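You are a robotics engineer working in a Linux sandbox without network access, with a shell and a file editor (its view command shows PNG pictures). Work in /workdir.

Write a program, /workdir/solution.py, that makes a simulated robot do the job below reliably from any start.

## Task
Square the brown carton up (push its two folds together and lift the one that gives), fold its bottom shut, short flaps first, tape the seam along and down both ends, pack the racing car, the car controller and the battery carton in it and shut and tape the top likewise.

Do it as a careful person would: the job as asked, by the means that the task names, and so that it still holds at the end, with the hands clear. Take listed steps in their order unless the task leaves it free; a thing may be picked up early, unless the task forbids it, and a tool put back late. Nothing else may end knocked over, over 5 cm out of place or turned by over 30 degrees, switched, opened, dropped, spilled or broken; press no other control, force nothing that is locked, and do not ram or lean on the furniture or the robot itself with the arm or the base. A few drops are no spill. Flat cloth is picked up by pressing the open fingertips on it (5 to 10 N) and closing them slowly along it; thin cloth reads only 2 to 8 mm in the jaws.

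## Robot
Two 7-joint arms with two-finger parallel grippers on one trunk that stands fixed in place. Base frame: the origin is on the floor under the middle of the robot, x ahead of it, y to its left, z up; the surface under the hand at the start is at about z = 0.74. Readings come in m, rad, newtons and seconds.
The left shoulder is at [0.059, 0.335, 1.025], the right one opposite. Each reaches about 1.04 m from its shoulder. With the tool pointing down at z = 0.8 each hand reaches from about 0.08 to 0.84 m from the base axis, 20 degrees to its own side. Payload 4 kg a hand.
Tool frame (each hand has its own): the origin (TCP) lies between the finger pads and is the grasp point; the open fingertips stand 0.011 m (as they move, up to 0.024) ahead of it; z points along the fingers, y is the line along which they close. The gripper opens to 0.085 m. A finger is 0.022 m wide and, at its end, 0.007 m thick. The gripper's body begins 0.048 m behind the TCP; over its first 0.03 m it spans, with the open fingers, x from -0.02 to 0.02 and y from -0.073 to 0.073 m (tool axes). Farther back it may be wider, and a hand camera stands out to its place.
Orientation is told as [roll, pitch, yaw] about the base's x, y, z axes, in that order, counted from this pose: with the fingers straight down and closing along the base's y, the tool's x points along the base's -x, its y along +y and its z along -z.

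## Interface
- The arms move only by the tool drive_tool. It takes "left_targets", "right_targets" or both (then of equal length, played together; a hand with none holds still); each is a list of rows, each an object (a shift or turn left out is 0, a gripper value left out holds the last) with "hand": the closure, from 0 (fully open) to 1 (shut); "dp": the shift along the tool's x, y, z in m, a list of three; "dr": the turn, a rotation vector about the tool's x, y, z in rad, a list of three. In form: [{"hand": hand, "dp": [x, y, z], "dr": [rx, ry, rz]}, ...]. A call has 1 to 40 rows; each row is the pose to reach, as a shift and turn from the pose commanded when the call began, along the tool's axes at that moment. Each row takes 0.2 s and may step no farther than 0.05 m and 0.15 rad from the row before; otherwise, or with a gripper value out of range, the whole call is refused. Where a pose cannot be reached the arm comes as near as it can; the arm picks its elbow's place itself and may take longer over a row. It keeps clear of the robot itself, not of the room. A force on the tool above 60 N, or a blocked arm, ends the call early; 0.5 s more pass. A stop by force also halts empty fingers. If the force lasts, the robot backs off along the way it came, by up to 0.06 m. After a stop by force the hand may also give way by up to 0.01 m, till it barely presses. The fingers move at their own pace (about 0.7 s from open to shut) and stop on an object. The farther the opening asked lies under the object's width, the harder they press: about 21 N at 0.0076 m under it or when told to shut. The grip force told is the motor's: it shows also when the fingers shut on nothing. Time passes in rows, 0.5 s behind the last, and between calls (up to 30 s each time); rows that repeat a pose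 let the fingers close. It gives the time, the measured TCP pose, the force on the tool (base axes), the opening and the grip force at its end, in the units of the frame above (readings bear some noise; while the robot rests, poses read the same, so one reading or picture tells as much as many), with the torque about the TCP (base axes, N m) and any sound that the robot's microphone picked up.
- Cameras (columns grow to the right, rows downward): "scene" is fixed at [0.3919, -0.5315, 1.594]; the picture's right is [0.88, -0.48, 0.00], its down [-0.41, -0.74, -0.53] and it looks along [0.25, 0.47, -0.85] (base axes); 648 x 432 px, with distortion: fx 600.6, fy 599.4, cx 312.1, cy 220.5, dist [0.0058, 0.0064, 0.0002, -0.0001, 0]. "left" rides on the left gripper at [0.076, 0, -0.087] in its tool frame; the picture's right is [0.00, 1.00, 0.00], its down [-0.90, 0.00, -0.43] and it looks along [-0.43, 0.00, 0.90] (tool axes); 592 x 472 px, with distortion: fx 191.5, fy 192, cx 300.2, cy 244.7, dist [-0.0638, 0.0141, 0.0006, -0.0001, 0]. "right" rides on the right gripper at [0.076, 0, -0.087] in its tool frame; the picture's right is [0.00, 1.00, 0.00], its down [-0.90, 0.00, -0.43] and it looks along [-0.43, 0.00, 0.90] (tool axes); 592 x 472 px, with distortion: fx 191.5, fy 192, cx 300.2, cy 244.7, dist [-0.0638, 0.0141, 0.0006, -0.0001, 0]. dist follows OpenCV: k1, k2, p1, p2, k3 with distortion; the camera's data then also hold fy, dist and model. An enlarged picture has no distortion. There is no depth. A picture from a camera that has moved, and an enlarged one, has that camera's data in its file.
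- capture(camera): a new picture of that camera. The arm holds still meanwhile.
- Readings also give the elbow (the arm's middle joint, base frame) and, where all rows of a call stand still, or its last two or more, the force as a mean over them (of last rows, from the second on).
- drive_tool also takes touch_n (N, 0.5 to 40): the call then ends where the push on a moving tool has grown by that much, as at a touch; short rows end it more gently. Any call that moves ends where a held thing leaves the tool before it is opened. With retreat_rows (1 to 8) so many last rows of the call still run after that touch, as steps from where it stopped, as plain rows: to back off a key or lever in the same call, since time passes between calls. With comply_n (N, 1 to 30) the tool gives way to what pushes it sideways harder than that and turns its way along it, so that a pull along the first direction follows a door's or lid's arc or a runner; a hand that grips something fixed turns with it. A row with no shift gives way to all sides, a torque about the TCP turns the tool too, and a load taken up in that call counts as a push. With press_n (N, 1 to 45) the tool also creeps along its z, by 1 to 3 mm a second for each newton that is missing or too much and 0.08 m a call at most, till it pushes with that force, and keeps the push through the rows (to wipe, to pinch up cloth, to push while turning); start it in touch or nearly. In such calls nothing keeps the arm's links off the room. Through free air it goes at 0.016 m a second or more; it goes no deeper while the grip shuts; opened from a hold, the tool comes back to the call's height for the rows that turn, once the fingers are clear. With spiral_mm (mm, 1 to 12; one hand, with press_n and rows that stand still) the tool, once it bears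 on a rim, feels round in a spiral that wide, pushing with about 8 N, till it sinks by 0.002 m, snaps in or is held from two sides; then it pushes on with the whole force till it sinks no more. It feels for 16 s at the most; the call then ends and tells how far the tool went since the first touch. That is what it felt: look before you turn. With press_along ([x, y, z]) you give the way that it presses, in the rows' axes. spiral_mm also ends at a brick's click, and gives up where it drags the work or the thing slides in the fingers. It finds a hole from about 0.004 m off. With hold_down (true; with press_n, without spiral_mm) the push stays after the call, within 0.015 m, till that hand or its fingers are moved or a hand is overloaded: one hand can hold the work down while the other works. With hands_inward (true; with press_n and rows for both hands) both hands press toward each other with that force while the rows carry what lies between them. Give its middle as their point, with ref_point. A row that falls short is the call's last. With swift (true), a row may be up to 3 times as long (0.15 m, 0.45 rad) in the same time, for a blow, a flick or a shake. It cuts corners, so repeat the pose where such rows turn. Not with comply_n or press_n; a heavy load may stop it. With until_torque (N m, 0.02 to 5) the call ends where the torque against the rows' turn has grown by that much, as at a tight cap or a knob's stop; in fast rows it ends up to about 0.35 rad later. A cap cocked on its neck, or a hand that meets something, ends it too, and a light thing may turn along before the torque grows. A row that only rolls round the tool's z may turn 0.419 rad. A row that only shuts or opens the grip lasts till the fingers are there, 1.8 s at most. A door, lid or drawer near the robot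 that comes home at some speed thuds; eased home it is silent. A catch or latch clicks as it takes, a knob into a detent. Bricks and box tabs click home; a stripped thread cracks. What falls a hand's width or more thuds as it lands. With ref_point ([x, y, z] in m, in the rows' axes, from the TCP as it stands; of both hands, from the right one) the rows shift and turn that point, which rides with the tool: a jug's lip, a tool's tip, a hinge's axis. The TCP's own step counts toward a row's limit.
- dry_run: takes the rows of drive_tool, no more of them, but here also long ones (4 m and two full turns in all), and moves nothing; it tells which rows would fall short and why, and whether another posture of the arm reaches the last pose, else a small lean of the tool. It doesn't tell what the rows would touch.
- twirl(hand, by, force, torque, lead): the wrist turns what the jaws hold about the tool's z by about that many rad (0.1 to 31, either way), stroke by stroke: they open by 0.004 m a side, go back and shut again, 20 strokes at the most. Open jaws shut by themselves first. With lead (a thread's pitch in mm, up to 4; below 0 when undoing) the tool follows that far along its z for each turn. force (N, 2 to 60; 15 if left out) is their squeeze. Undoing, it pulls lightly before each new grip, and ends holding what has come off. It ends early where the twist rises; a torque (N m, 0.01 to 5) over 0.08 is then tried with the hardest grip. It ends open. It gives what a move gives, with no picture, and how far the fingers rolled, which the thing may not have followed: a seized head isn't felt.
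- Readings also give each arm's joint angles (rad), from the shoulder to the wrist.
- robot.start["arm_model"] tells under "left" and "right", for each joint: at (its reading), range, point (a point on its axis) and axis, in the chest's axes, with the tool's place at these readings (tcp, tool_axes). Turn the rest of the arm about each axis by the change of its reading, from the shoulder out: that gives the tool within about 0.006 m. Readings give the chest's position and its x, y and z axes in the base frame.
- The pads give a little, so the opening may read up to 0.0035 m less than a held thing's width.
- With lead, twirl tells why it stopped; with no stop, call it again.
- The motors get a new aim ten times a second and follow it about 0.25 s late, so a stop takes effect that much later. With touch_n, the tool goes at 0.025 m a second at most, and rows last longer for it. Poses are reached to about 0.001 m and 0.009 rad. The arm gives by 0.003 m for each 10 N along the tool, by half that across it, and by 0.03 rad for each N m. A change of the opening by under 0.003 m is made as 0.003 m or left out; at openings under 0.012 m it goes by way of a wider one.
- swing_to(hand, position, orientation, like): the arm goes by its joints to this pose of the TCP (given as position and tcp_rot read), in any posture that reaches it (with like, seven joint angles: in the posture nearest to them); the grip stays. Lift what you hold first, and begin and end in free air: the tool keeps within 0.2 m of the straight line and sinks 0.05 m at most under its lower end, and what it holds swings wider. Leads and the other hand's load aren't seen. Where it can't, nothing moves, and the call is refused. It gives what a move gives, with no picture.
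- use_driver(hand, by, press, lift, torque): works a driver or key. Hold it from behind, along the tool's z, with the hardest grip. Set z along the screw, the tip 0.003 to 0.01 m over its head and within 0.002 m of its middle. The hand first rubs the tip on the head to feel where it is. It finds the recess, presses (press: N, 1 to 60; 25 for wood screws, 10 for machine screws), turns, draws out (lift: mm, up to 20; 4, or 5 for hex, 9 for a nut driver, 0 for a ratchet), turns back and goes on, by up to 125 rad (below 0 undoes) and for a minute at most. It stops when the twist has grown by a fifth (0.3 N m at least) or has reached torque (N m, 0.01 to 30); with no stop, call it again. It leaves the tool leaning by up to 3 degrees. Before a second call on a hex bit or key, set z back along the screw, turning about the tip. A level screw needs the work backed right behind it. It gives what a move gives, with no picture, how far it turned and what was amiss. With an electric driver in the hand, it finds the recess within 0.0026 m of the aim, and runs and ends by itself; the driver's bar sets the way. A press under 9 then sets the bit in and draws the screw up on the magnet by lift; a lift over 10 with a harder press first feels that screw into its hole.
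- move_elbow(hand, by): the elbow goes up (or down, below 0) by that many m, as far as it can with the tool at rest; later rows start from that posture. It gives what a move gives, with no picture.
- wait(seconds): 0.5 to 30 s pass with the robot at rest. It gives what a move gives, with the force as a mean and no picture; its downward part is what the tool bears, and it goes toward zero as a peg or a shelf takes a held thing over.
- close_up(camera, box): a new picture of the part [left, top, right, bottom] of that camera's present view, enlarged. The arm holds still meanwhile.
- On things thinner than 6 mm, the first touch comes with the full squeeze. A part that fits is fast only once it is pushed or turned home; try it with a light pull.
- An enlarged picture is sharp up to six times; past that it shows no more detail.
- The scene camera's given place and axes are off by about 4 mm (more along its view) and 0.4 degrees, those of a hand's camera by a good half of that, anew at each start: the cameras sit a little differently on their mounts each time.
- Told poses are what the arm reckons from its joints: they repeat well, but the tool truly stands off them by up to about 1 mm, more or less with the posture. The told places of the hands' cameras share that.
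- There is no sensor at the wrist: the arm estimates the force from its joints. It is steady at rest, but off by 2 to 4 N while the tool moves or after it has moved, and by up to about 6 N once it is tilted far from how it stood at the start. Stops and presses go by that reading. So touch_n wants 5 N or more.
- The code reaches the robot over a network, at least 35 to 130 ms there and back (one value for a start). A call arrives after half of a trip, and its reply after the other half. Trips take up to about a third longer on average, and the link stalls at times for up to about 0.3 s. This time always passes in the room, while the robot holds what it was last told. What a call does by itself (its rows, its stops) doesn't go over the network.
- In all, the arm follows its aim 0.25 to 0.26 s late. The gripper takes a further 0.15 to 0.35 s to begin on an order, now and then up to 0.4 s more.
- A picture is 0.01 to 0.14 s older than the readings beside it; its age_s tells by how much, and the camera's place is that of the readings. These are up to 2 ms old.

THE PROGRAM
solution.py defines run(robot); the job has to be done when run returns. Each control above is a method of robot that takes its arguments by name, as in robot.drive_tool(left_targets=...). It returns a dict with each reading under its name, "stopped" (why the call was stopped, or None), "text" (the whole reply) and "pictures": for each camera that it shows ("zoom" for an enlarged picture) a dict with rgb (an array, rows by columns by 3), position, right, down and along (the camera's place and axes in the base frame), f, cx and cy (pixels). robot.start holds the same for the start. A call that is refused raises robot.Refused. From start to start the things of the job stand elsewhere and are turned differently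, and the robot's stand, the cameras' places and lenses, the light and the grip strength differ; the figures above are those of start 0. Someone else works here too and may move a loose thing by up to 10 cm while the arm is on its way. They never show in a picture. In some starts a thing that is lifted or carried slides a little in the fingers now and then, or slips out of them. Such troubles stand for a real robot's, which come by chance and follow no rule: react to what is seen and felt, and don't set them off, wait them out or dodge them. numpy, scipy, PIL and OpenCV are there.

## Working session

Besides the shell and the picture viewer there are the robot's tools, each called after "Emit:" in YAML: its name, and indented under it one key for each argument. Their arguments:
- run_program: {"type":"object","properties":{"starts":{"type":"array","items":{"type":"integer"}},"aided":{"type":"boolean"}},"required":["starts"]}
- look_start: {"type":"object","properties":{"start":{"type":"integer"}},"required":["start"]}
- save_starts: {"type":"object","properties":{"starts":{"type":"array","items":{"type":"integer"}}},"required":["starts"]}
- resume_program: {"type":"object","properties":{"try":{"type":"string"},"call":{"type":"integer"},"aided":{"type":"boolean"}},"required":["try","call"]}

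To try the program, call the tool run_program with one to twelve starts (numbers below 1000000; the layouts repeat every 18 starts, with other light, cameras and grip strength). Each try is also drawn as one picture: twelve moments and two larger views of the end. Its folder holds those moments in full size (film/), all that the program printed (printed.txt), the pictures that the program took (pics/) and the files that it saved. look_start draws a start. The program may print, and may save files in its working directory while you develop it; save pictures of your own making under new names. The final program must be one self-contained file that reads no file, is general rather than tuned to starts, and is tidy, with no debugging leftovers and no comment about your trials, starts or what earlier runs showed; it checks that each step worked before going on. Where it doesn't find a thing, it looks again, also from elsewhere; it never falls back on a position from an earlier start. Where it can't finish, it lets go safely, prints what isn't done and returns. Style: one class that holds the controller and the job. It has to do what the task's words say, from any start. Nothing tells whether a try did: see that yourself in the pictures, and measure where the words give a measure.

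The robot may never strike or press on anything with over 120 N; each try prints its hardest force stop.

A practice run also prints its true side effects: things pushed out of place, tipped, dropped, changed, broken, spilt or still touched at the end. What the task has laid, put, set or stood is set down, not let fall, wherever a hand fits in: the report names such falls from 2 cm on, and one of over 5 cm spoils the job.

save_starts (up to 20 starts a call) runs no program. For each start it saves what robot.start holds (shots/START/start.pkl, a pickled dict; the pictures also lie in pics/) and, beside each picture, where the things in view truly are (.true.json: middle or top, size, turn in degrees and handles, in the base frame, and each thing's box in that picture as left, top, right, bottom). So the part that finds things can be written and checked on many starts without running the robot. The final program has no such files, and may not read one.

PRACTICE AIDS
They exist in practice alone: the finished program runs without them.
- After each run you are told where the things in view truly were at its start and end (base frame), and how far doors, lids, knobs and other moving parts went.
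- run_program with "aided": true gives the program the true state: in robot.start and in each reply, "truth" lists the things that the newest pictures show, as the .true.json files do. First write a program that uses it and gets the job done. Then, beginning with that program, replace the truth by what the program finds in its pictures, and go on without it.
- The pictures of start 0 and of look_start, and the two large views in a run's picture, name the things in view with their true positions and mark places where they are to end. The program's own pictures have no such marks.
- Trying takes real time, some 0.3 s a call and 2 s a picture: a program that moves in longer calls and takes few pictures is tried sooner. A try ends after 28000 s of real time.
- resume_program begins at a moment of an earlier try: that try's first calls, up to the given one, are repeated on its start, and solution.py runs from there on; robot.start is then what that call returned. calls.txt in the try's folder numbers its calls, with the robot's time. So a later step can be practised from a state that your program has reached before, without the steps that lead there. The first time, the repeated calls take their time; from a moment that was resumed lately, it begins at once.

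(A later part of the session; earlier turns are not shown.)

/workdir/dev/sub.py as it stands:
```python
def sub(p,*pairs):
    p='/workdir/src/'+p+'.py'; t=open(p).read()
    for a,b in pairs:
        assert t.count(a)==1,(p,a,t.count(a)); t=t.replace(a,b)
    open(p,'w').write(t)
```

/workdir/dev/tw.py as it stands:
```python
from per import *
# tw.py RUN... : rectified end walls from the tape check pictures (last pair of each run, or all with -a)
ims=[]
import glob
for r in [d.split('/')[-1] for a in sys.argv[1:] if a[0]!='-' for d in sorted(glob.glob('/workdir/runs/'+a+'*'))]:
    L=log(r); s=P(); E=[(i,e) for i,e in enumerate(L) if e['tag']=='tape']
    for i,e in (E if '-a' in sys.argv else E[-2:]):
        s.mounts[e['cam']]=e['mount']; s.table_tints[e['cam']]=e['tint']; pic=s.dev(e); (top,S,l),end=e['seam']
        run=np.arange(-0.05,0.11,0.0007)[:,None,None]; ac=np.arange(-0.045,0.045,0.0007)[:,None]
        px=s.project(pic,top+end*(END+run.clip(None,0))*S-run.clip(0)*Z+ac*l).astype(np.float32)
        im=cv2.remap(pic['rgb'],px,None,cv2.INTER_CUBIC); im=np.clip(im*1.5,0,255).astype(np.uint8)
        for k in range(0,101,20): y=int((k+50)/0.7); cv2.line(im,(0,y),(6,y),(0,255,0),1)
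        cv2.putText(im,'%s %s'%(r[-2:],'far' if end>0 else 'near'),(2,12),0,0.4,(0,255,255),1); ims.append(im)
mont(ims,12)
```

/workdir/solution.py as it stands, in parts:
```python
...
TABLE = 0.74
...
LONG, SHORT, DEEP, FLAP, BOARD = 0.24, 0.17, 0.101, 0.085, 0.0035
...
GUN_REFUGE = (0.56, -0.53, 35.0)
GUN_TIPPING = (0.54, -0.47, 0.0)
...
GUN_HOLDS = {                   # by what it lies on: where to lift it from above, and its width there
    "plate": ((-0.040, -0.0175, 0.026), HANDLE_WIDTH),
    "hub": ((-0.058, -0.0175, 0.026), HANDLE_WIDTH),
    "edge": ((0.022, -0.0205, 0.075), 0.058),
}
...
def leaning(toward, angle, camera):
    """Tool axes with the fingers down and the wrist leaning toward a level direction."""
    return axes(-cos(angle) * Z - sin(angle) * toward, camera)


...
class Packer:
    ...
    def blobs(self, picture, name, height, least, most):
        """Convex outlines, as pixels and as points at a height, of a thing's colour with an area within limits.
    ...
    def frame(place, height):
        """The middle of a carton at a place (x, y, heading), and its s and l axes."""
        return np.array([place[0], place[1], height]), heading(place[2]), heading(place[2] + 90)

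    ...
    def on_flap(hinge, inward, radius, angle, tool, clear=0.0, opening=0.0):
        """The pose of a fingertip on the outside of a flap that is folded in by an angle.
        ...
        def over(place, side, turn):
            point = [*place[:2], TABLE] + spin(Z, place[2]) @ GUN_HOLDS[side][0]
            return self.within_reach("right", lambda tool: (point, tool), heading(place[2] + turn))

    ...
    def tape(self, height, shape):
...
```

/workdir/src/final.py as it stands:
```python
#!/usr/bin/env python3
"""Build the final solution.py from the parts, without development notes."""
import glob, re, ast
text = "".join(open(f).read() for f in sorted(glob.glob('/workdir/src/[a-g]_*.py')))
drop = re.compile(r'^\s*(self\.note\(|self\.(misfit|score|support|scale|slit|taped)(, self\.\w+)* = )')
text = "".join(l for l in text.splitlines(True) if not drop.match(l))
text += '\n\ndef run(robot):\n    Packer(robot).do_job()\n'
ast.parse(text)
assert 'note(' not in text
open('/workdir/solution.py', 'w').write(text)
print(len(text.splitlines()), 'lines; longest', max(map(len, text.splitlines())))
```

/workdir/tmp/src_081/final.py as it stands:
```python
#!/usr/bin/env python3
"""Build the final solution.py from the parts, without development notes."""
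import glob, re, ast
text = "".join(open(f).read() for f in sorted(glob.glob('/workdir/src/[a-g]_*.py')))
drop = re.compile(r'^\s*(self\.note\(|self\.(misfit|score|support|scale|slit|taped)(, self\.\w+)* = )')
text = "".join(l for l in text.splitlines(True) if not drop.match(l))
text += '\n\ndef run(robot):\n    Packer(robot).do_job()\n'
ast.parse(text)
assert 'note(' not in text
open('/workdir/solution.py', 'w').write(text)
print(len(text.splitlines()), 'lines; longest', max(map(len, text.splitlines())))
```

```bash
cd /workdir/dev; python3 tw.py -a 082; cd ..; sed -n 1,30p runs/082_start65/dev.txt | cut -c1-220; echo; sed -n 1,22p runs/082_start59/dev.txt | cut -c1-220; echo; grep -n -B6 -A6 TROUBLE runs/082_start62/dev.txt | tail -16 | cut -c1-220
```

```text
t0 STEP clear_goods
t17    mount left [ 1.4  1.4  0.5  3.6 -2.8 -1.1] 90 of 98 L [ 1.   1.7 -0.4] R [0.1 0.4 1. ] w 0.0 0.0 
t17    mount right [ 3.1  5.8  0.5 -1.6  1.7  0.8] 63 of 102 L [ 1.   1.7 -0.4] R [0.1 0.4 1. ] w 0.0 0.0 
t17 see #3 racing car 0.539 0.096 -82 err [-0.8  2.4 -0.4] mis 1.2 
t17 see #3 car controller 0.424 -0.007 -64 err [-4.2 -2.1  0.2] mis 1.4 
t17 see #3 battery carton 0.671 0.125 -89 err [-0.6  0.6  0.2] mis 1.3 
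t17 see #3 gun 0.648 -0.529 -1 err [-6.  -4.9  0.5] mis 3.4
t19 see #4 car controller 0.427 -0.005 -64 err [-0.8 -0.5 -0.2] mis 0.9 
t23    hover [0.] L [0.2 0.7 1.9] R [ 0.1 -0.1  1.1] w 68.4 0.0 
t23 hover #5 car controller True err [-0.8 -0.5 -0.2]
t28    took L [-1.4  0.9  1.7] R [0.1 0.  1.1] w 37.9 0.0 
t36   STOP [('set_down', 1290)] stopped in row 6 (left hand): the force on the tool changed by as much as was asked; the commanded pose now lies on the row's line, as far along as th
t36    set L [-0.8  0.5  2.5] R [0.8 1.  0.8] w 37.9 0.0 
t42 see #6 racing car 0.539 0.096 -82 err [-0.6  2.1 -0.1] mis 1.1 
t47    hover [0.7] L [ 0.6  1.4 -0.7] R [-0.5  1.4  1.9] w 85.2 0.0 
t47 hover #7 racing car True err [-0.6  2.1 -0.1]
t50   STOP [('take', 859)] stopped in row 4 (left hand): the force on the tool changed by as much as was asked; the commanded pose now lies on the row's line, as far along as th
t50 TROUBLE a move ended early: stopped in row 4 (left hand): the force on the tool changed by as much as was asked; the commanded pose now lies on the row's line, as far along as the tool got [('clear_goods', 1376), ('p
t56 STEP clear_goods
t58 see #9 racing car 0.484 0.095 86 err [-0.7  0.7  0.1] mis 1.0 
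t62    hover [-1.6] L [0.5 0.1 1.2] R [-0.2  0.5  0.6] w 70.8 19.9 
t62 hover #10 racing car True err [-0.7  0.7  0.1]
t67    took L [-0.5  0.   0.4] R [-0.2  0.5  0.6] w 54.4 19.9 
t75   STOP [('set_down', 1290)] stopped in row 6 (left hand): the force on the tool changed by as much as was asked; the commanded pose now lies on the row's line, as far along as th
t75    set L [0.5 0.2 1.7] R [-0.2 -0.1  2.2] w 54.4 19.9 
t81 see #11 battery carton 0.672 0.124 -90 err [ 0.2  0.4 -0.6] mis 0.5 
t85    hover [2.9 2.9] L [0.4 2.1 1.3] R [-0.7  0.9  0. ] w 61.6 19.9 
t85 hover #12 battery carton True err [ 0.2  0.4 -0.6]
t90    took L [-0.4  0.   0.5] R [-0.8  0.9  0.2] w 31.9 19.9 
t97    set L [-1.   1.8  0.8] R [-0.3  1.3  1.5] w 31.9 19.9 

t0 STEP clear_goods
t17    mount left [-0.2  1.8  0.6  2.2 -0.5 -0.3] 86 of 103 L [-0.2  1.5 -0.8] R [ 0.1 -0.8 -1. ] w 0.0 0.0 
t17    mount right [ 1.5  2.1  0.6 -1.6 -0.3 -0.1] 38 of 51 L [-0.2  1.5 -0.8] R [ 0.1 -0.8 -1. ] w 0.0 0.0 
t17 see #3 racing car 0.438 -0.073 -81 err [-1.5  6.1 -1.5] mis 3.6 
t17 see #3 car controller 0.682 0.004 47 err [ 1.4 -0.7 -0.4] mis 2.9 (0.104, 0.032, 0.038)
t17 see #3 battery carton None err None mis 1000.0 
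t17 see #3 battery carton None err None mis 3.1 
t17 see #3 gun 0.761 -0.612 -6 err ? mis 4.1
t19 see #4 battery carton 0.809 -0.051 -20 err [ 0.6  0.3 -0.1] mis 1.2 
t21 see #5 battery carton 0.809 -0.051 -21 err [ 0.5  0.1 -0.8] mis 1.4 
t24 see #6 racing car 0.440 -0.075 -80 err [-0.5  3.9 -0.5] mis 1.4 
t28    hover [0.9] L [ 0.3  3.  -1.8] R [-1.  -0.5  0.1] w 85.2 0.0 
t28 hover #7 racing car True err [-0.5  3.9 -0.5]
t34    took L [-0.2 -0.6 -1.9] R [-1.1 -0.5  0.2] w 0.0 0.0 
t34 TROUBLE the fingers have not closed on the racing car [('clear_goods', 1376), ('park', 1331)]
t42 STEP clear_goods
t44 see #9 racing car 0.443 -0.003 71 err [ 0.2  1.6 -0.7] mis 1.2 
t45 see #10 racing car 0.444 -0.002 72 err [ 0.6  2.8 -0.3] mis 1.3 
t49    hover [-2.4] L [ 1.1  0.9 -0.4] R [ 1.6 -1.7  0.8] w 71.3 19.9 
t49 hover #11 racing car True err [ 0.6  2.8 -0.3]
t55    took L [ 1.2  2.1 -2.2] R [ 1.8 -1.7  0.8] w 54.5 19.9 
t63    set L [ 0.   0.7 -2.1] R [ 0.9 -0.8  1.1] w 54.5 19.9 

21-t53 hover #11 racing car True err [-0.9 -1.8  0.1]
22-t58    took L [-1.2  2.   2.3] R [ 0.7 -0.4  0.8] w 54.5 20.0 
--
96-t486    packed [np.float64(0.78), np.float64(0.08), np.float64(0.0)] L [-0.6 -0.6 -0.5] R [-1.6  0.7  0.6] w 64.4 0.0 
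97-t488    packed [np.float64(0.74), np.float64(0.1), np.float64(0.0)] L [-0.9  0.3 -0.2] R [ 0.4 -0.6  1.4] w 64.4 0.0 
98-t494 see #46 car controller 0.374 0.400 -0 err [-1.7 -0.8 -0.5] mis 0.8 
99-t496    hover [ 52.4 247.1 262.8  -0.2] L [0.  0.2 0.1] R [-0.2  0.1  0. ] w 68.5 0.0 
100-t496 hover #47 car controller True err [-1.7 -0.8 -0.5]
101-t501    took L [0.2 0.5 0. ] R [ 0.2 -0.2  0. ] w 0.0 0.0 
102:t501 TROUBLE the fingers have not closed on the car controller [('fill', 1467), ('pack', 1357)]
103-t510 STEP fill
104-t514 see #49 open 0.503 -0.136 18 True err [-0.4  2.8 -0.3] sc 1.47 [12. 12. 12. 12.] -0.4 wall 90 z 0.792 
105-t515    packed [np.float64(0.78), np.float64(0.09), np.float64(0.0)] L [-0.7  0.4 -0.5] R [ 0.9 -0.8  0.9] w 20.0 0.0 
106-t517    packed [np.float64(0.75), np.float64(0.08), np.float64(0.0)] L [-0.4  0.4 -0.5] R [ 1.3 -0.3  0.1] w 20.0 0.0 
107-t524 see #52 car controller 0.438 0.468 -1 err [-0.4 -0.  -0.4] mis 0.6 
108-t525 see #53 car controller 0.438 0.468 -1 err [ 0.2  0.  -0. ] mis 0.6 
```

View /workdir/tmp/m.png

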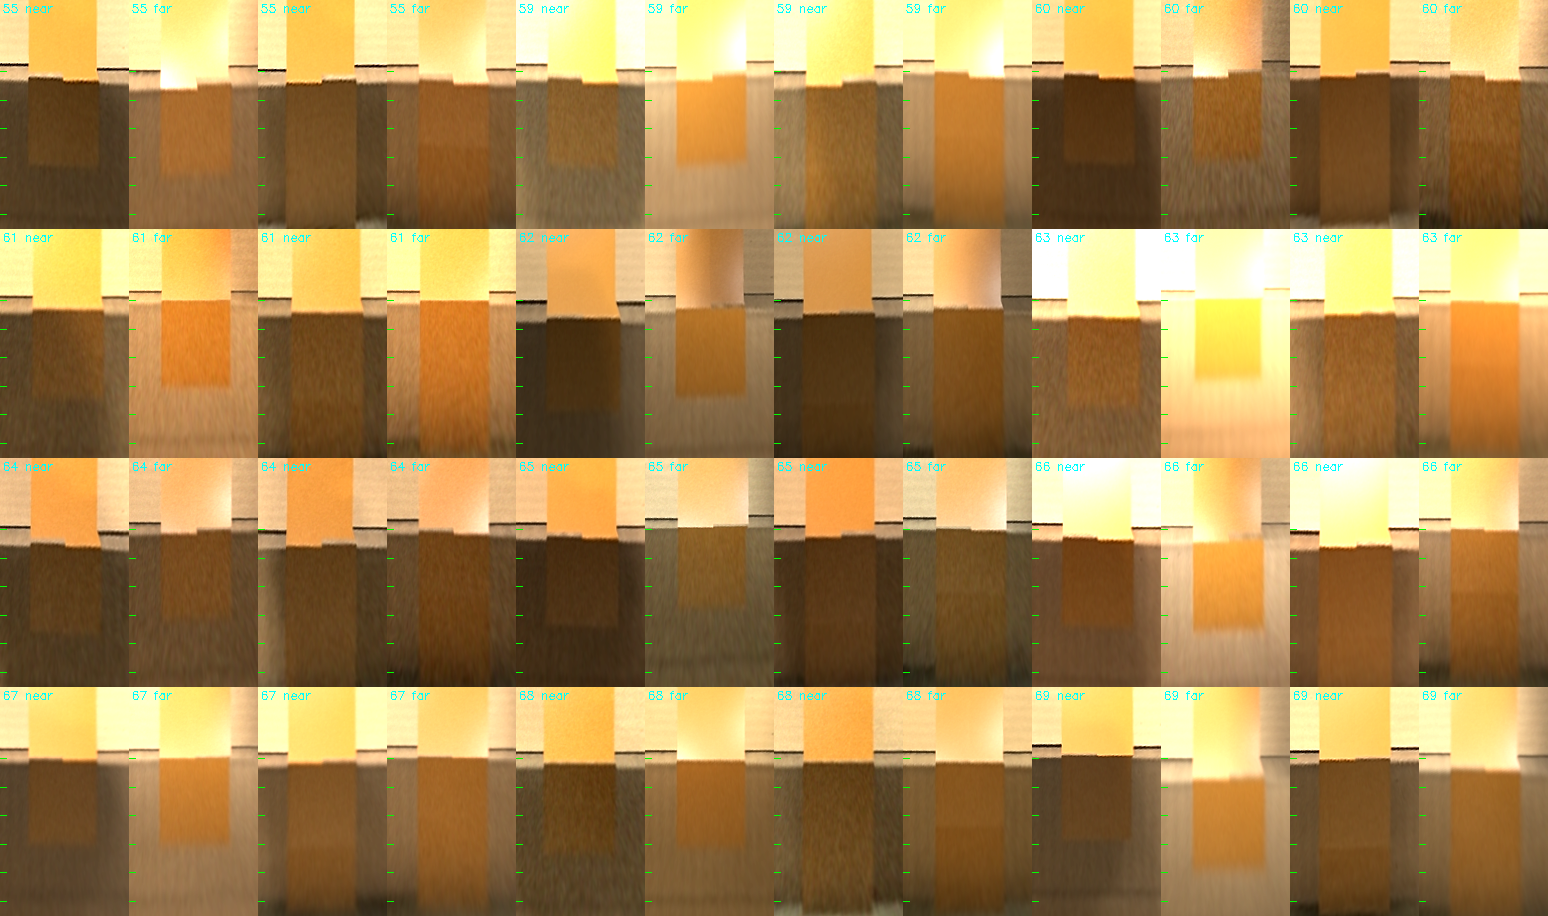

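```bash
cd /workdir; python3 src/final.py; cp solution.py tmp/solution_083.py; python3 - <<'E'
import ast,re
src=open('/workdir/solution.py').read()
t=ast.parse(src)
names=[n.name for n in ast.walk(t) if isinstance(n,ast.FunctionDef)]
for n in names:
    if len(re.findall(r'\b'+n+r'\b',src))<2: print('unused def',n)
for n in t.body:
    if isinstance(n,ast.Assign):
        for x in ast.walk(n.targets[0]):
            if isinstance(x,ast.Name) and len(re.findall(r'\b'+x.id+r'\b',src))<2: print('unused const',x.id)
for a in set(re.findall(r'self\.(\w+)',src)):
    if a not in names and len(re.findall(r'self\.'+a+r'\b',src))<2: print('attr once',a)
# unused locals
for f in ast.walk(t):
    if isinstance(f,ast.FunctionDef):
        st={x.id for x in ast.walk(f) if isinstance(x,ast.Name) and isinstance(x.ctx,ast.Store)}
        ld={x.id for x in ast.walk(f) if isinstance(x,ast.Name) and isinstance(x.ctx,ast.Load)}
        u=st-ld-{'_'}
        args={a.arg for a in f.args.args}-ld-{'self'}
        if u or args: print(f.name,u,args)
print([ (i+1,len(l)) for i,l in enumerate(src.splitlines()) if len(l)>125])
print(re.findall(r'open\(|pickle|truth',src))
E
```

```text
1489 lines; longest 131
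unused def __init__
turn_over {'s'} set()
hands {'s'} set()
[(595, 130), (665, 131), (1042, 126), (1099, 127), (1219, 128)]
[]
```

```bash
cd /workdir; python3 - <<'E'
import sys
sys.path.insert(0,'dev')
from sub import sub
sub('d_carton',
('''            middle, s, l = self.frame(at, height)
            poses = []
            for side in (1, -1):
                camera = spin''','''            middle, _, l = self.frame(at, height)
            poses = []
            for side in (1, -1):
                camera = spin'''),
('''            return self.on_flap(long_level - (SHORT / 2 - 0.004) * l + 0.05 * s, l, radius, angle, leaning(-l, 45, -l), clear)
''','''            hinge = long_level - (SHORT / 2 - 0.004) * l + 0.05 * s
            return self.on_flap(hinge, l, radius, angle, leaning(-l, 45, -l), clear)
'''),
('''            return self.on_flap(long_level + SHORT / 2 * l - 0.06 * s, -l, radius, angle, leaning(-s, 20, -s), clear, 0.05)
''','''            hinge = long_level + SHORT / 2 * l - 0.06 * s
            return self.on_flap(hinge, -l, radius, angle, leaning(-s, 20, -s), clear, 0.05)
'''))
sub('c_look',
('''        for (hub, hub_points), (handle, handle_points) in permutations(self.blobs(picture, "gun", TABLE + 0.05, 0.001, 0.008), 2):
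''','''        blobs = self.blobs(picture, "gun", TABLE + 0.05, 0.001, 0.008)
        for (hub, hub_points), (handle, handle_points) in permutations(blobs, 2):
'''),
('''        darker, glossy = (tape - np.median(tints[:, [0, 1, 6, 7]], axis=1)) @ (X + Y), tape[:, 2] - tints[:, [1, 6], 2].max(axis=1)
''','''        darker = (tape - np.median(tints[:, [0, 1, 6, 7]], axis=1)) @ (X + Y)
        glossy = tape[:, 2] - tints[:, [1, 6], 2].max(axis=1)
'''))
sub('e_tape',
('''            return over(place, side, turn), GUN_HOLDS[side][1], over(GUN_TIPPING if side == "edge" else GUN_REFUGE, side, turn)
''','''            to = GUN_TIPPING if side == "edge" else GUN_REFUGE
            return over(place, side, turn), GUN_HOLDS[side][1], over(to, side, turn)
'''))
E
python3 src/final.py; cp solution.py tmp/solution_083.py; awk 'length>120{print NR": "length}' solution.py; sed -n 1095,1103p solution.py
```

```text
1494 lines; longest 128
132: 122
449: 124
578: 125
640: 121
698: 122
987: 122
1057: 124
1206: 125
1210: 121
1214: 125
1224: 128
        def over(place, side, turn):
            point = [*place[:2], TABLE] + spin(Z, place[2]) @ GUN_HOLDS[side][0]
            return self.within_reach("right", lambda tool: (point, tool), heading(place[2] + turn))

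        def choose(place):
            side = place[3]
            turn = 180 * (side != "plate")
            turn += 180 * (self.route("right", self.raised("right", over(place, side, turn), 0.25))[0] > 0.3)
            to = GUN_TIPPING if side == "edge" else GUN_REFUGE
```

Emit:
run_program:
  starts: [70,71,72,73,74,75,76,77,78,79,80,81]

```text
start 70: the program ran to its end; ended at 672 s after 322 calls; force stops 0; side effects: none; picture: runs/083_start70/film.png
truly, at the start (base frame, m): racing car middle [0.571, 0.197, 0.758], turned -90.0 degrees; brown carton inside top [0.6, -0.034, 0.828], turned -105.0 degrees; car controller middle [0.494, 0.22, 0.756], turned 88.0 degrees; battery carton middle [0.748, 0.186, 0.766], turned -16.0 degrees; brown carton back bottom flap middle [0.509, -0.186, 0.752], turned to 0.0 degrees (shut 90.0, open 0.0); brown carton right bottom flap middle [0.504, -0.221, 0.745], turned to -0.0 degrees (shut 90.0, open 0.0); brown carton front bottom flap middle [0.553, -0.022, 0.742], turned to 0.0 degrees (shut 90.0, open 0.0); brown carton back wall middle [0.6, -0.21, 0.752], turned to 178.0 degrees (shut 90.0, open 0.0); brown carton left bottom flap middle [0.565, 0.011, 0.749], turned to 0.0 degrees (shut 90.0, open 0.0); brown carton right wall middle [0.591, -0.244, 0.745], turned to 2.0 degrees (shut 90.0, open 0.0); brown carton left wall middle [0.652, -0.012, 0.749], turned to 2.0 degrees (shut 90.0, open 0.0); spoiler middle [0.615, 0.355, 0.771], turned -90.0 degrees; brown carton back top flap middle [0.691, -0.234, 0.752], turned to 0.0 degrees (shut 90.0, open 0.0); brown carton right top flap middle [0.678, -0.267, 0.745], turned to -0.0 degrees (shut 90.0, open 0.0); lamp bar middle [0.57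, 0.428, 0.76], turned -90.0 degrees; brown carton front top flap middle [0.734, -0.07, 0.742], turned to 0.0 degrees (shut 90.0, open 0.0)
truly, at the end (base frame, m): brown carton middle [0.479, -0.058, 0.792], turned 18.0 degrees; spoiler middle [0.615, 0.355, 0.771], turned -90.0 degrees; lamp bar middle [0.57, 0.428, 0.76], turned -90.0 degrees; brown carton back top flap middle [0.518, -0.183, 0.843], turned to 90.2 degrees (shut 90.0, open 0.0); brown carton back wall middle [0.532, -0.224, 0.792], turned to 89.3 degrees (shut 90.0, open 0.0); brown carton left top flap middle [0.431, -0.166, 0.839], turned to 90.0 degrees (shut 90.0, open 0.0); aerial tube middle [0.65, 0.485, 0.818], turned -90.0 degrees; brown carton front top flap middle [0.493, -0.099, 0.843], turned to 90.3 degrees (shut 90.0, open 0.0); bumper middle [0.57, 0.492, 0.762], turned -90.0 degrees; red tape gun middle [0.705, -0.469, 0.769], turned 22.0 degrees; brown carton left wall middle [0.39, -0.18, 0.792], turned to 90.7 degrees (shut 90.0, open 0.0); brown carton right top flap middle [0.58, -0.115, 0.839], turned to 90.0 degrees (shut 90.0, open 0.0); bumper middle [0.57, 0.542, 0.762], turned -90.0 degrees; truck body middle [0.743, 0.435, 0.784], turned -90.0 degrees
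truly, parts that move: brown carton back bottom flap turns from 90 (shut) to 0 (open) degrees: 0 at the start, -1.3 to 90.3 on the way, 90 at the end; brown carton right bottom flap turns from 90 (shut) to 0 (open) degrees: -0 at the start, -0 to 90.3 on the way, 89.7 at the end; brown carton front bottom flap turns from 90 (shut) to 0 (open) degrees: 0 at the start, -1.5 to 90.3 on the way, 90 at the end; brown carton back wall turns from 90 (shut) to 0 (open) degrees: 178 at the start, 45.9 to 178 on the way, 89.3 at the end; brown carton left bottom flap turns from 90 (shut) to 0 (open) degrees: 0 at the start, 0 to 90.3 on the way, 89.7 at the end; brown carton right wall turns from 90 (shut) to 0 (open) degrees: 2 at the start, 2 to 134.1 on the way, 90.7 at the end; brown carton left wall turns from 90 (shut) to 0 (open) degrees: 2 at the start, 2 to 134.1 on the way, 90.7 at the end; brown carton back top flap turns from 90 (shut) to 0 (open) degrees: 0 at the start, -1.1 to 90.3 on the way, 90.2 at the end
The carton is packed and taped.

start 71: the program ran to its end; ended at 671 s after 334 calls; force stops 0; side effects: none; picture: runs/083_start71/film.png
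truly, at the start (base frame, m): racing car middle [0.527, 0.148, 0.758], turned -47.0 degrees; brown carton inside top [0.649, -0.083, 0.828], turned -155.0 degrees; car controller middle [0.701, 0.164, 0.756], turned -97.0 degrees; battery carton middle [0.854, 0.141, 0.766], turned 129.0 degrees; brown carton back wall middle [0.514, -0.195, 0.752], turned to 178.0 degrees (shut 90.0, open 0.0); brown carton right wall middle [0.482, -0.21, 0.745], turned to 2.0 degrees (shut 90.0, open 0.0); brown carton back top flap middle [0.554, -0.28, 0.752], turned to 0.0 degrees (shut 90.0, open 0.0); brown carton right top flap middle [0.52, -0.291, 0.745], turned to -0.0 degrees (shut 90.0, open 0.0); brown carton back bottom flap middle [0.475, -0.11, 0.752], turned to 0.0 degrees (shut 90.0, open 0.0); brown carton right bottom flap middle [0.444, -0.128, 0.745], turned to -0.0 degrees (shut 90.0, open 0.0); brown carton front top flap middle [0.708, -0.208, 0.742], turned to 0.0 degrees (shut 90.0, open 0.0); brown carton left wall middle [0.7, -0.108, 0.749], turned to 2.0 degrees (shut 90.0, open 0.0); brown carton front bottom flap middle [0.629, -0.038, 0.742], turned to 0.0 degrees (shut 90.0, open 0.0); brown carton left top flap middle [0.738, -0.19, 0.749], turned to 0.0 degrees (shut 90.0, open 0.0); brown carton left bottom flap middle [0.662, -0.027, 0.749], turned to 0.0 degrees (shut 90.0, open 0.0); red tape gun middle [0.679, -0.491, 0.769], turned 10.0 degrees
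truly, at the end (base frame, m): brown carton middle [0.478, -0.061, 0.792], turned 18.0 degrees; spoiler middle [0.665, 0.305, 0.771], turned -90.0 degrees; lamp bar middle [0.62, 0.378, 0.76], turned -90.0 degrees; brown carton back top flap middle [0.517, -0.185, 0.843], turned to 90.3 degrees (shut 90.0, open 0.0); brown carton back wall middle [0.53, -0.227, 0.792], turned to 89.6 degrees (shut 90.0, open 0.0); bumper middle [0.62, 0.442, 0.762], turned -90.0 degrees; brown carton left top flap middle [0.429, -0.168, 0.839], turned to 90.0 degrees (shut 90.0, open 0.0); red tape gun middle [0.681, -0.492, 0.769], turned 10.0 degrees; aerial tube middle [0.7, 0.435, 0.818], turned -90.0 degrees; brown carton front top flap middle [0.492, -0.102, 0.843], turned to 90.3 degrees (shut 90.0, open 0.0); bumper middle [0.62, 0.492, 0.762], turned -90.0 degrees; brown carton left wall middle [0.388, -0.181, 0.792], turned to 90.4 degrees (shut 90.0, open 0.0); brown carton right top flap middle [0.579, -0.119, 0.839], turned to 90.0 degrees (shut 90.0, open 0.0)
truly, parts that move: brown carton back wall turns from 90 (shut) to 0 (open) degrees: 178 at the start, 45.8 to 178 on the way, 89.6 at the end; brown carton right wall turns from 90 (shut) to 0 (open) degrees: 2 at the start, 2 to 134.2 on the way, 90.4 at the end; brown carton back top flap turns from 90 (shut) to 0 (open) degrees: 0 at the start, -0.6 to 90.3 on the way, 90.3 at the end; brown carton right top flap turns from 90 (shut) to 0 (open) degrees: -0 at the start, -0 to 90.4 on the way, 90 at the end; brown carton back bottom flap turns from 90 (shut) to 0 (open) degrees: 0 at the start, -1.5 to 90.3 on the way, 90 at the end; brown carton right bottom flap turns from 90 (shut) to 0 (open) degrees: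 -0 at the start, -0 to 90 on the way, 89.7 at the end; brown carton front top flap turns from 90 (shut) to 0 (open) degrees: 0 at the start, -1 to 90.3 on the way, 90.3 at the end; brown carton left wall turns from 90 (shut) to 0 (open) degrees: 2 at the start, 2 to 134.2 on the way, 90.4 at the end
The carton is packed and taped.

start 72: the program ran to its end; ended at 683 s after 334 calls; force stops 0; side effects: none; picture: runs/083_start72/film.png
truly, at the start (base frame, m): racing car middle [0.758, 0.018, 0.758], turned 94.0 degrees; brown carton inside top [0.597, -0.062, 0.828], turned -178.0 degrees; car controller middle [0.68, 0.145, 0.756], turned -96.0 degrees; battery carton middle [0.83, 0.157, 0.766], turned -42.0 degrees; brown carton back wall middle [0.428, -0.111, 0.752], turned to 178.0 degrees (shut 90.0, open 0.0); spoiler middle [0.665, 0.305, 0.771], turned -90.0 degrees; brown carton back top flap middle [0.431, -0.205, 0.752], turned to 0.0 degrees (shut 90.0, open 0.0); brown carton back bottom flap middle [0.426, -0.018, 0.752], turned to 0.0 degrees (shut 90.0, open 0.0); lamp bar middle [0.62, 0.378, 0.76], turned -90.0 degrees; brown carton front top flap middle [0.601, -0.201, 0.742], turned to 0.0 degrees (shut 90.0, open 0.0); brown carton front bottom flap middle [0.596, -0.013, 0.742], turned to 0.0 degrees (shut 90.0, open 0.0); brown carton left wall middle [0.633, -0.106, 0.749], turned to 2.0 degrees (shut 90.0, open 0.0); brown carton left bottom flap middle [0.631, -0.016, 0.749], turned to 0.0 degrees (shut 90.0, open 0.0); brown carton left top flap middle [0.636, -0.196, 0.749], turned to 0.0 degrees (shut 90.0, open 0.0); bumper middle [0.62, 0.442, 0.762], turned -90.0 degrees; aerial tube middle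 [0.7, 0.435, 0.818], turned -90.0 degrees
truly, at the end (base frame, m): brown carton middle [0.477, -0.062, 0.792], turned 20.0 degrees; spoiler middle [0.665, 0.305, 0.771], turned -90.0 degrees; lamp bar middle [0.62, 0.378, 0.76], turned -90.0 degrees; brown carton back top flap middle [0.516, -0.186, 0.843], turned to 90.2 degrees (shut 90.0, open 0.0); brown carton back wall middle [0.531, -0.227, 0.792], turned to 88.6 degrees (shut 90.0, open 0.0); brown carton left top flap middle [0.43, -0.172, 0.839], turned to 90.0 degrees (shut 90.0, open 0.0); bumper middle [0.62, 0.442, 0.762], turned -90.0 degrees; red tape gun middle [0.682, -0.491, 0.769], turned 10.0 degrees; aerial tube middle [0.7, 0.435, 0.818], turned -90.0 degrees; brown carton front top flap middle [0.491, -0.102, 0.843], turned to 90.3 degrees (shut 90.0, open 0.0); brown carton left wall middle [0.389, -0.185, 0.792], turned to 91.4 degrees (shut 90.0, open 0.0); bumper middle [0.62, 0.492, 0.762], turned -90.0 degrees; brown carton right top flap middle [0.577, -0.117, 0.839], turned to 90.0 degrees (shut 90.0, open 0.0)
truly, parts that move: brown carton back wall turns from 90 (shut) to 0 (open) degrees: 178 at the start, 46.1 to 178 on the way, 88.6 at the end; brown carton back top flap turns from 90 (shut) to 0 (open) degrees: 0 at the start, -0.8 to 90.3 on the way, 90.2 at the end; brown carton back bottom flap turns from 90 (shut) to 0 (open) degrees: 0 at the start, -1.4 to 90.3 on the way, 90 at the end; brown carton front top flap turns from 90 (shut) to 0 (open) degrees: 0 at the start, -1.6 to 90.3 on the way, 90.3 at the end; brown carton front bottom flap turns from 90 (shut) to 0 (open) degrees: 0 at the start, -1.5 to 90.3 on the way, 90 at the end; brown carton left wall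 turns from 90 (shut) to 0 (open) degrees: 2 at the start, 2 to 133.9 on the way, 91.4 at the end; brown carton left bottom flap turns from 90 (shut) to 0 (open) degrees: 0 at the start, 0 to 91.5 on the way, 89.7 at the end; brown carton left top flap turns from 90 (shut) to 0 (open) degrees: 0 at the start, 0 to 91.1 on the way, 90 at the end
The carton is packed and taped.

start 73: the program ran to its end; ended at 832 s after 403 calls; force stops 0; side effects: none; picture: runs/083_start73/film.png
truly, at the start (base frame, m): brown carton middle [0.552, -0.21, 0.742], turned -81.0 degrees; racing car middle [0.396, 0.012, 0.758], turned 32.0 degrees; brown carton inside top [0.508, -0.217, 0.828], turned -81.0 degrees; car controller middle [0.534, 0.037, 0.756], turned -92.0 degrees; battery carton middle [0.606, 0.02, 0.766], turned 26.0 degrees; spoiler middle [0.565, 0.205, 0.771], turned -90.0 degrees; brown carton back wall middle [0.578, -0.378, 0.752], turned to 178.0 degrees (shut 90.0, open 0.0); brown carton back bottom flap middle [0.485, -0.392, 0.752], turned to 0.0 degrees (shut 90.0, open 0.0); brown carton back top flap middle [0.671, -0.364, 0.752], turned to 0.0 degrees (shut 90.0, open 0.0); lamp bar middle [0.52, 0.278, 0.76], turned -90.0 degrees; aerial tube middle [0.6, 0.335, 0.818], turned -90.0 degrees; brown carton front bottom flap middle [0.46, -0.224, 0.742], turned to 0.0 degrees (shut 90.0, open 0.0); brown carton left wall middle [0.547, -0.175, 0.749], turned to 2.0 degrees (shut 90.0, open 0.0); truck body middle [0.693, 0.285, 0.784], turned -90.0 degrees; brown carton left bottom flap middle [0.458, -0.189, 0.749], turned to 0.0 degrees (shut 90.0, open 0.0); brown carton front top flap middle [0.645, -0.196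, 0.742], turned to 0.0 degrees (shut 90.0, open 0.0)
truly, at the end (base frame, m): brown carton middle [0.476, -0.059, 0.792], turned 18.0 degrees; spoiler middle [0.565, 0.205, 0.771], turned -90.0 degrees; aerial tube middle [0.6, 0.335, 0.818], turned -90.0 degrees; lamp bar middle [0.52, 0.278, 0.76], turned -90.0 degrees; truck body middle [0.693, 0.285, 0.784], turned -90.0 degrees; red tape gun middle [0.595, -0.587, 0.769], turned 6.0 degrees; brown carton back top flap middle [0.515, -0.184, 0.843], turned to 90.3 degrees (shut 90.0, open 0.0); brown carton back wall middle [0.528, -0.225, 0.792], turned to 89.3 degrees (shut 90.0, open 0.0); brown carton left top flap middle [0.428, -0.167, 0.839], turned to 90.0 degrees (shut 90.0, open 0.0); brown carton front top flap middle [0.49, -0.1, 0.843], turned to 90.3 degrees (shut 90.0, open 0.0); brown carton left wall middle [0.387, -0.18, 0.792], turned to 90.7 degrees (shut 90.0, open 0.0); brown carton right top flap middle [0.577, -0.117, 0.839], turned to 90.0 degrees (shut 90.0, open 0.0); post stopper middle [0.71, 0.447, 0.761], turned -90.0 degrees
truly, parts that move: brown carton back wall turns from 90 (shut) to 0 (open) degrees: 178 at the start, 46.4 to 178 on the way, 89.3 at the end; brown carton back bottom flap turns from 90 (shut) to 0 (open) degrees: 0 at the start, -1.4 to 90.3 on the way, 90 at the end; brown carton back top flap turns from 90 (shut) to 0 (open) degrees: 0 at the start, -1 to 90.3 on the way, 90.3 at the end; brown carton front bottom flap turns from 90 (shut) to 0 (open) degrees: 0 at the start, -1.5 to 90.3 on the way, 90 at the end; brown carton left wall turns from 90 (shut) to 0 (open) degrees: 2 at the start, 2 to 133.6 on the way, 90.7 at the end; brown carton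 left bottom flap turns from 90 (shut) to 0 (open) degrees: 0 at the start, 0 to 91.2 on the way, 89.7 at the end; brown carton front top flap turns from 90 (shut) to 0 (open) degrees: 0 at the start, -1.1 to 90.3 on the way, 90.3 at the end; brown carton left top flap turns from 90 (shut) to 0 (open) degrees: 0 at the start, 0 to 91.3 on the way, 90 at the end
Trouble: a move ended early: the tape gun slipped out of the fingers
The carton is packed and taped.

start 74: the program ran to its end; ended at 724 s after 345 calls; force stops 0; side effects: none; picture: runs/083_start74/film.png
truly, at the start (base frame, m): racing car middle [0.537, 0.05, 0.758], turned -73.0 degrees; brown carton inside top [0.585, -0.181, 0.828], turned -99.0 degrees; car controller middle [0.688, 0.058, 0.756], turned -138.0 degrees; battery carton middle [0.421, -0.045, 0.766], turned -109.0 degrees; spoiler middle [0.615, 0.205, 0.771], turned -90.0 degrees; brown carton back bottom flap middle [0.511, -0.341, 0.752], turned to 0.0 degrees (shut 90.0, open 0.0); lamp bar middle [0.57, 0.278, 0.76], turned -90.0 degrees; brown carton right bottom flap middle [0.509, -0.376, 0.745], turned to -0.0 degrees (shut 90.0, open 0.0); brown carton back wall middle [0.604, -0.355, 0.752], turned to 178.0 degrees (shut 90.0, open 0.0); brown carton front bottom flap middle [0.537, -0.173, 0.742], turned to 0.0 degrees (shut 90.0, open 0.0); bumper middle [0.57, 0.342, 0.762], turned -90.0 degrees; brown carton right wall middle [0.598, -0.39, 0.745], turned to 2.0 degrees (shut 90.0, open 0.0); aerial tube middle [0.65, 0.335, 0.818], turned -90.0 degrees; brown carton left bottom flap middle [0.546, -0.139, 0.749], turned to 0.0 degrees (shut 90.0, open 0.0); bumper middle [0.57, 0.392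, 0.762], turned -90.0 degrees; brown carton left wall middle [0.635, -0.153, 0.749], turned to 2.0 degrees (shut 90.0, open 0.0)
truly, at the end (base frame, m): brown carton middle [0.476, -0.06, 0.792], turned 18.0 degrees; lamp bar middle [0.57, 0.278, 0.76], turned -90.0 degrees; spoiler middle [0.615, 0.205, 0.771], turned -90.0 degrees; bumper middle [0.57, 0.342, 0.762], turned -90.0 degrees; aerial tube middle [0.65, 0.335, 0.818], turned -90.0 degrees; bumper middle [0.57, 0.392, 0.762], turned -90.0 degrees; red tape gun middle [0.58, -0.609, 0.769], turned 36.0 degrees; brown carton back top flap middle [0.516, -0.184, 0.843], turned to 90.2 degrees (shut 90.0, open 0.0); brown carton back wall middle [0.53, -0.225, 0.792], turned to 89.6 degrees (shut 90.0, open 0.0); brown carton left top flap middle [0.428, -0.167, 0.839], turned to 90.0 degrees (shut 90.0, open 0.0); truck body middle [0.743, 0.285, 0.784], turned -90.0 degrees; brown carton front top flap middle [0.49, -0.101, 0.843], turned to 90.3 degrees (shut 90.0, open 0.0); brown carton left wall middle [0.387, -0.181, 0.792], turned to 90.4 degrees (shut 90.0, open 0.0); brown carton right top flap middle [0.577, -0.117, 0.839], turned to 90.0 degrees (shut 90.0, open 0.0)
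truly, parts that move: brown carton back bottom flap turns from 90 (shut) to 0 (open) degrees: 0 at the start, -1.3 to 90.3 on the way, 90 at the end; brown carton right bottom flap turns from 90 (shut) to 0 (open) degrees: -0 at the start, -0 to 91.4 on the way, 89.7 at the end; brown carton back wall turns from 90 (shut) to 0 (open) degrees: 178 at the start, 45.9 to 178 on the way, 89.6 at the end; brown carton front bottom flap turns from 90 (shut) to 0 (open) degrees: 0 at the start, -1.4 to 90.3 on the way, 90 at the end; brown carton right wall turns from 90 (shut) to 0 (open) degrees: 2 at the start, 2 to 134.1 on the way, 90.4 at the end; brown carton left bottom flap turns from 90 (shut) to 0 (open) degrees: 0 at the start, 0 to 91.5 on the way, 89.7 at the end; brown carton left wall turns from 90 (shut) to 0 (open) degrees: 2 at the start, 2 to 134.1 on the way, 90.4 at the end; brown carton right top flap turns from 90 (shut) to 0 (open) degrees: -0 at the start, -0 to 90.8 on the way, 90 at the end
Trouble: a move ended early: the racing car slipped out of the fingers
The carton is packed and taped.

start 75: the program ran to its end; ended at 688 s after 325 calls; force stops 0; side effects: none; picture: runs/083_start75/film.png
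truly, at the start (base frame, m): brown carton middle [0.578, -0.166, 0.742], turned -74.0 degrees; racing car middle [0.471, 0.037, 0.758], turned 15.0 degrees; brown carton inside top [0.536, -0.178, 0.828], turned -74.0 degrees; car controller middle [0.657, 0.079, 0.756], turned 9.0 degrees; battery carton middle [0.759, 0.079, 0.766], turned -78.0 degrees; spoiler middle [0.615, 0.205, 0.771], turned -90.0 degrees; lamp bar middle [0.57, 0.278, 0.76], turned -90.0 degrees; brown carton back bottom flap middle [0.535, -0.355, 0.752], turned to 0.0 degrees (shut 90.0, open 0.0); aerial tube middle [0.65, 0.335, 0.818], turned -90.0 degrees; brown carton front bottom flap middle [0.488, -0.191, 0.742], turned to 0.0 degrees (shut 90.0, open 0.0); bumper middle [0.57, 0.342, 0.762], turned -90.0 degrees; brown carton left bottom flap middle [0.482, -0.156, 0.749], turned to 0.0 degrees (shut 90.0, open 0.0); brown carton back wall middle [0.625, -0.329, 0.752], turned to 178.0 degrees (shut 90.0, open 0.0); truck body middle [0.743, 0.285, 0.784], turned -90.0 degrees; bumper middle [0.57, 0.392, 0.762], turned -90.0 degrees; brown carton left wall middle [0.569, -0.132, 0.749], turned to 2.0 degrees (shut 90.0, open 0.0)
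truly, at the end (base frame, m): brown carton middle [0.476, -0.06, 0.792], turned 18.0 degrees; lamp bar middle [0.57, 0.278, 0.76], turned -90.0 degrees; spoiler middle [0.615, 0.205, 0.771], turned -90.0 degrees; bumper middle [0.57, 0.342, 0.762], turned -90.0 degrees; aerial tube middle [0.65, 0.335, 0.818], turned -90.0 degrees; bumper middle [0.57, 0.392, 0.762], turned -90.0 degrees; red tape gun middle [0.545, -0.633, 0.769], turned 23.0 degrees; brown carton back top flap middle [0.513, -0.185, 0.843], turned to 90.2 degrees (shut 90.0, open 0.0); brown carton back wall middle [0.526, -0.226, 0.792], turned to 89.2 degrees (shut 90.0, open 0.0); truck body middle [0.743, 0.285, 0.784], turned -90.0 degrees; brown carton left top flap middle [0.427, -0.167, 0.839], turned to 90.0 degrees (shut 90.0, open 0.0); brown carton front top flap middle [0.489, -0.101, 0.843], turned to 90.3 degrees (shut 90.0, open 0.0); brown carton left wall middle [0.385, -0.18, 0.792], turned to 90.8 degrees (shut 90.0, open 0.0); brown carton right top flap middle [0.576, -0.119, 0.839], turned to 90.0 degrees (shut 90.0, open 0.0)
truly, parts that move: brown carton back bottom flap turns from 90 (shut) to 0 (open) degrees: 0 at the start, -1.4 to 90.3 on the way, 90 at the end; brown carton front bottom flap turns from 90 (shut) to 0 (open) degrees: 0 at the start, -1.5 to 90.3 on the way, 90 at the end; brown carton left bottom flap turns from 90 (shut) to 0 (open) degrees: 0 at the start, 0 to 90.7 on the way, 89.7 at the end; brown carton back wall turns from 90 (shut) to 0 (open) degrees: 178 at the start, 46.6 to 178 on the way, 89.2 at the end; brown carton left wall turns from 90 (shut) to 0 (open) degrees: 2 at the start, 2 to 133.4 on the way, 90.8 at the end; brown carton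 back top flap turns from 90 (shut) to 0 (open) degrees: 0 at the start, -1 to 90.3 on the way, 90.2 at the end; brown carton left top flap turns from 90 (shut) to 0 (open) degrees: 0 at the start, 0 to 90.3 on the way, 90 at the end; brown carton front top flap turns from 90 (shut) to 0 (open) degrees: 0 at the start, -1.7 to 90.3 on the way, 90.3 at the end
The carton is packed and taped.

start 76: the program ran to its end; ended at 723 s after 334 calls; force stops 0; side effects: none; picture: runs/083_start76/film.png
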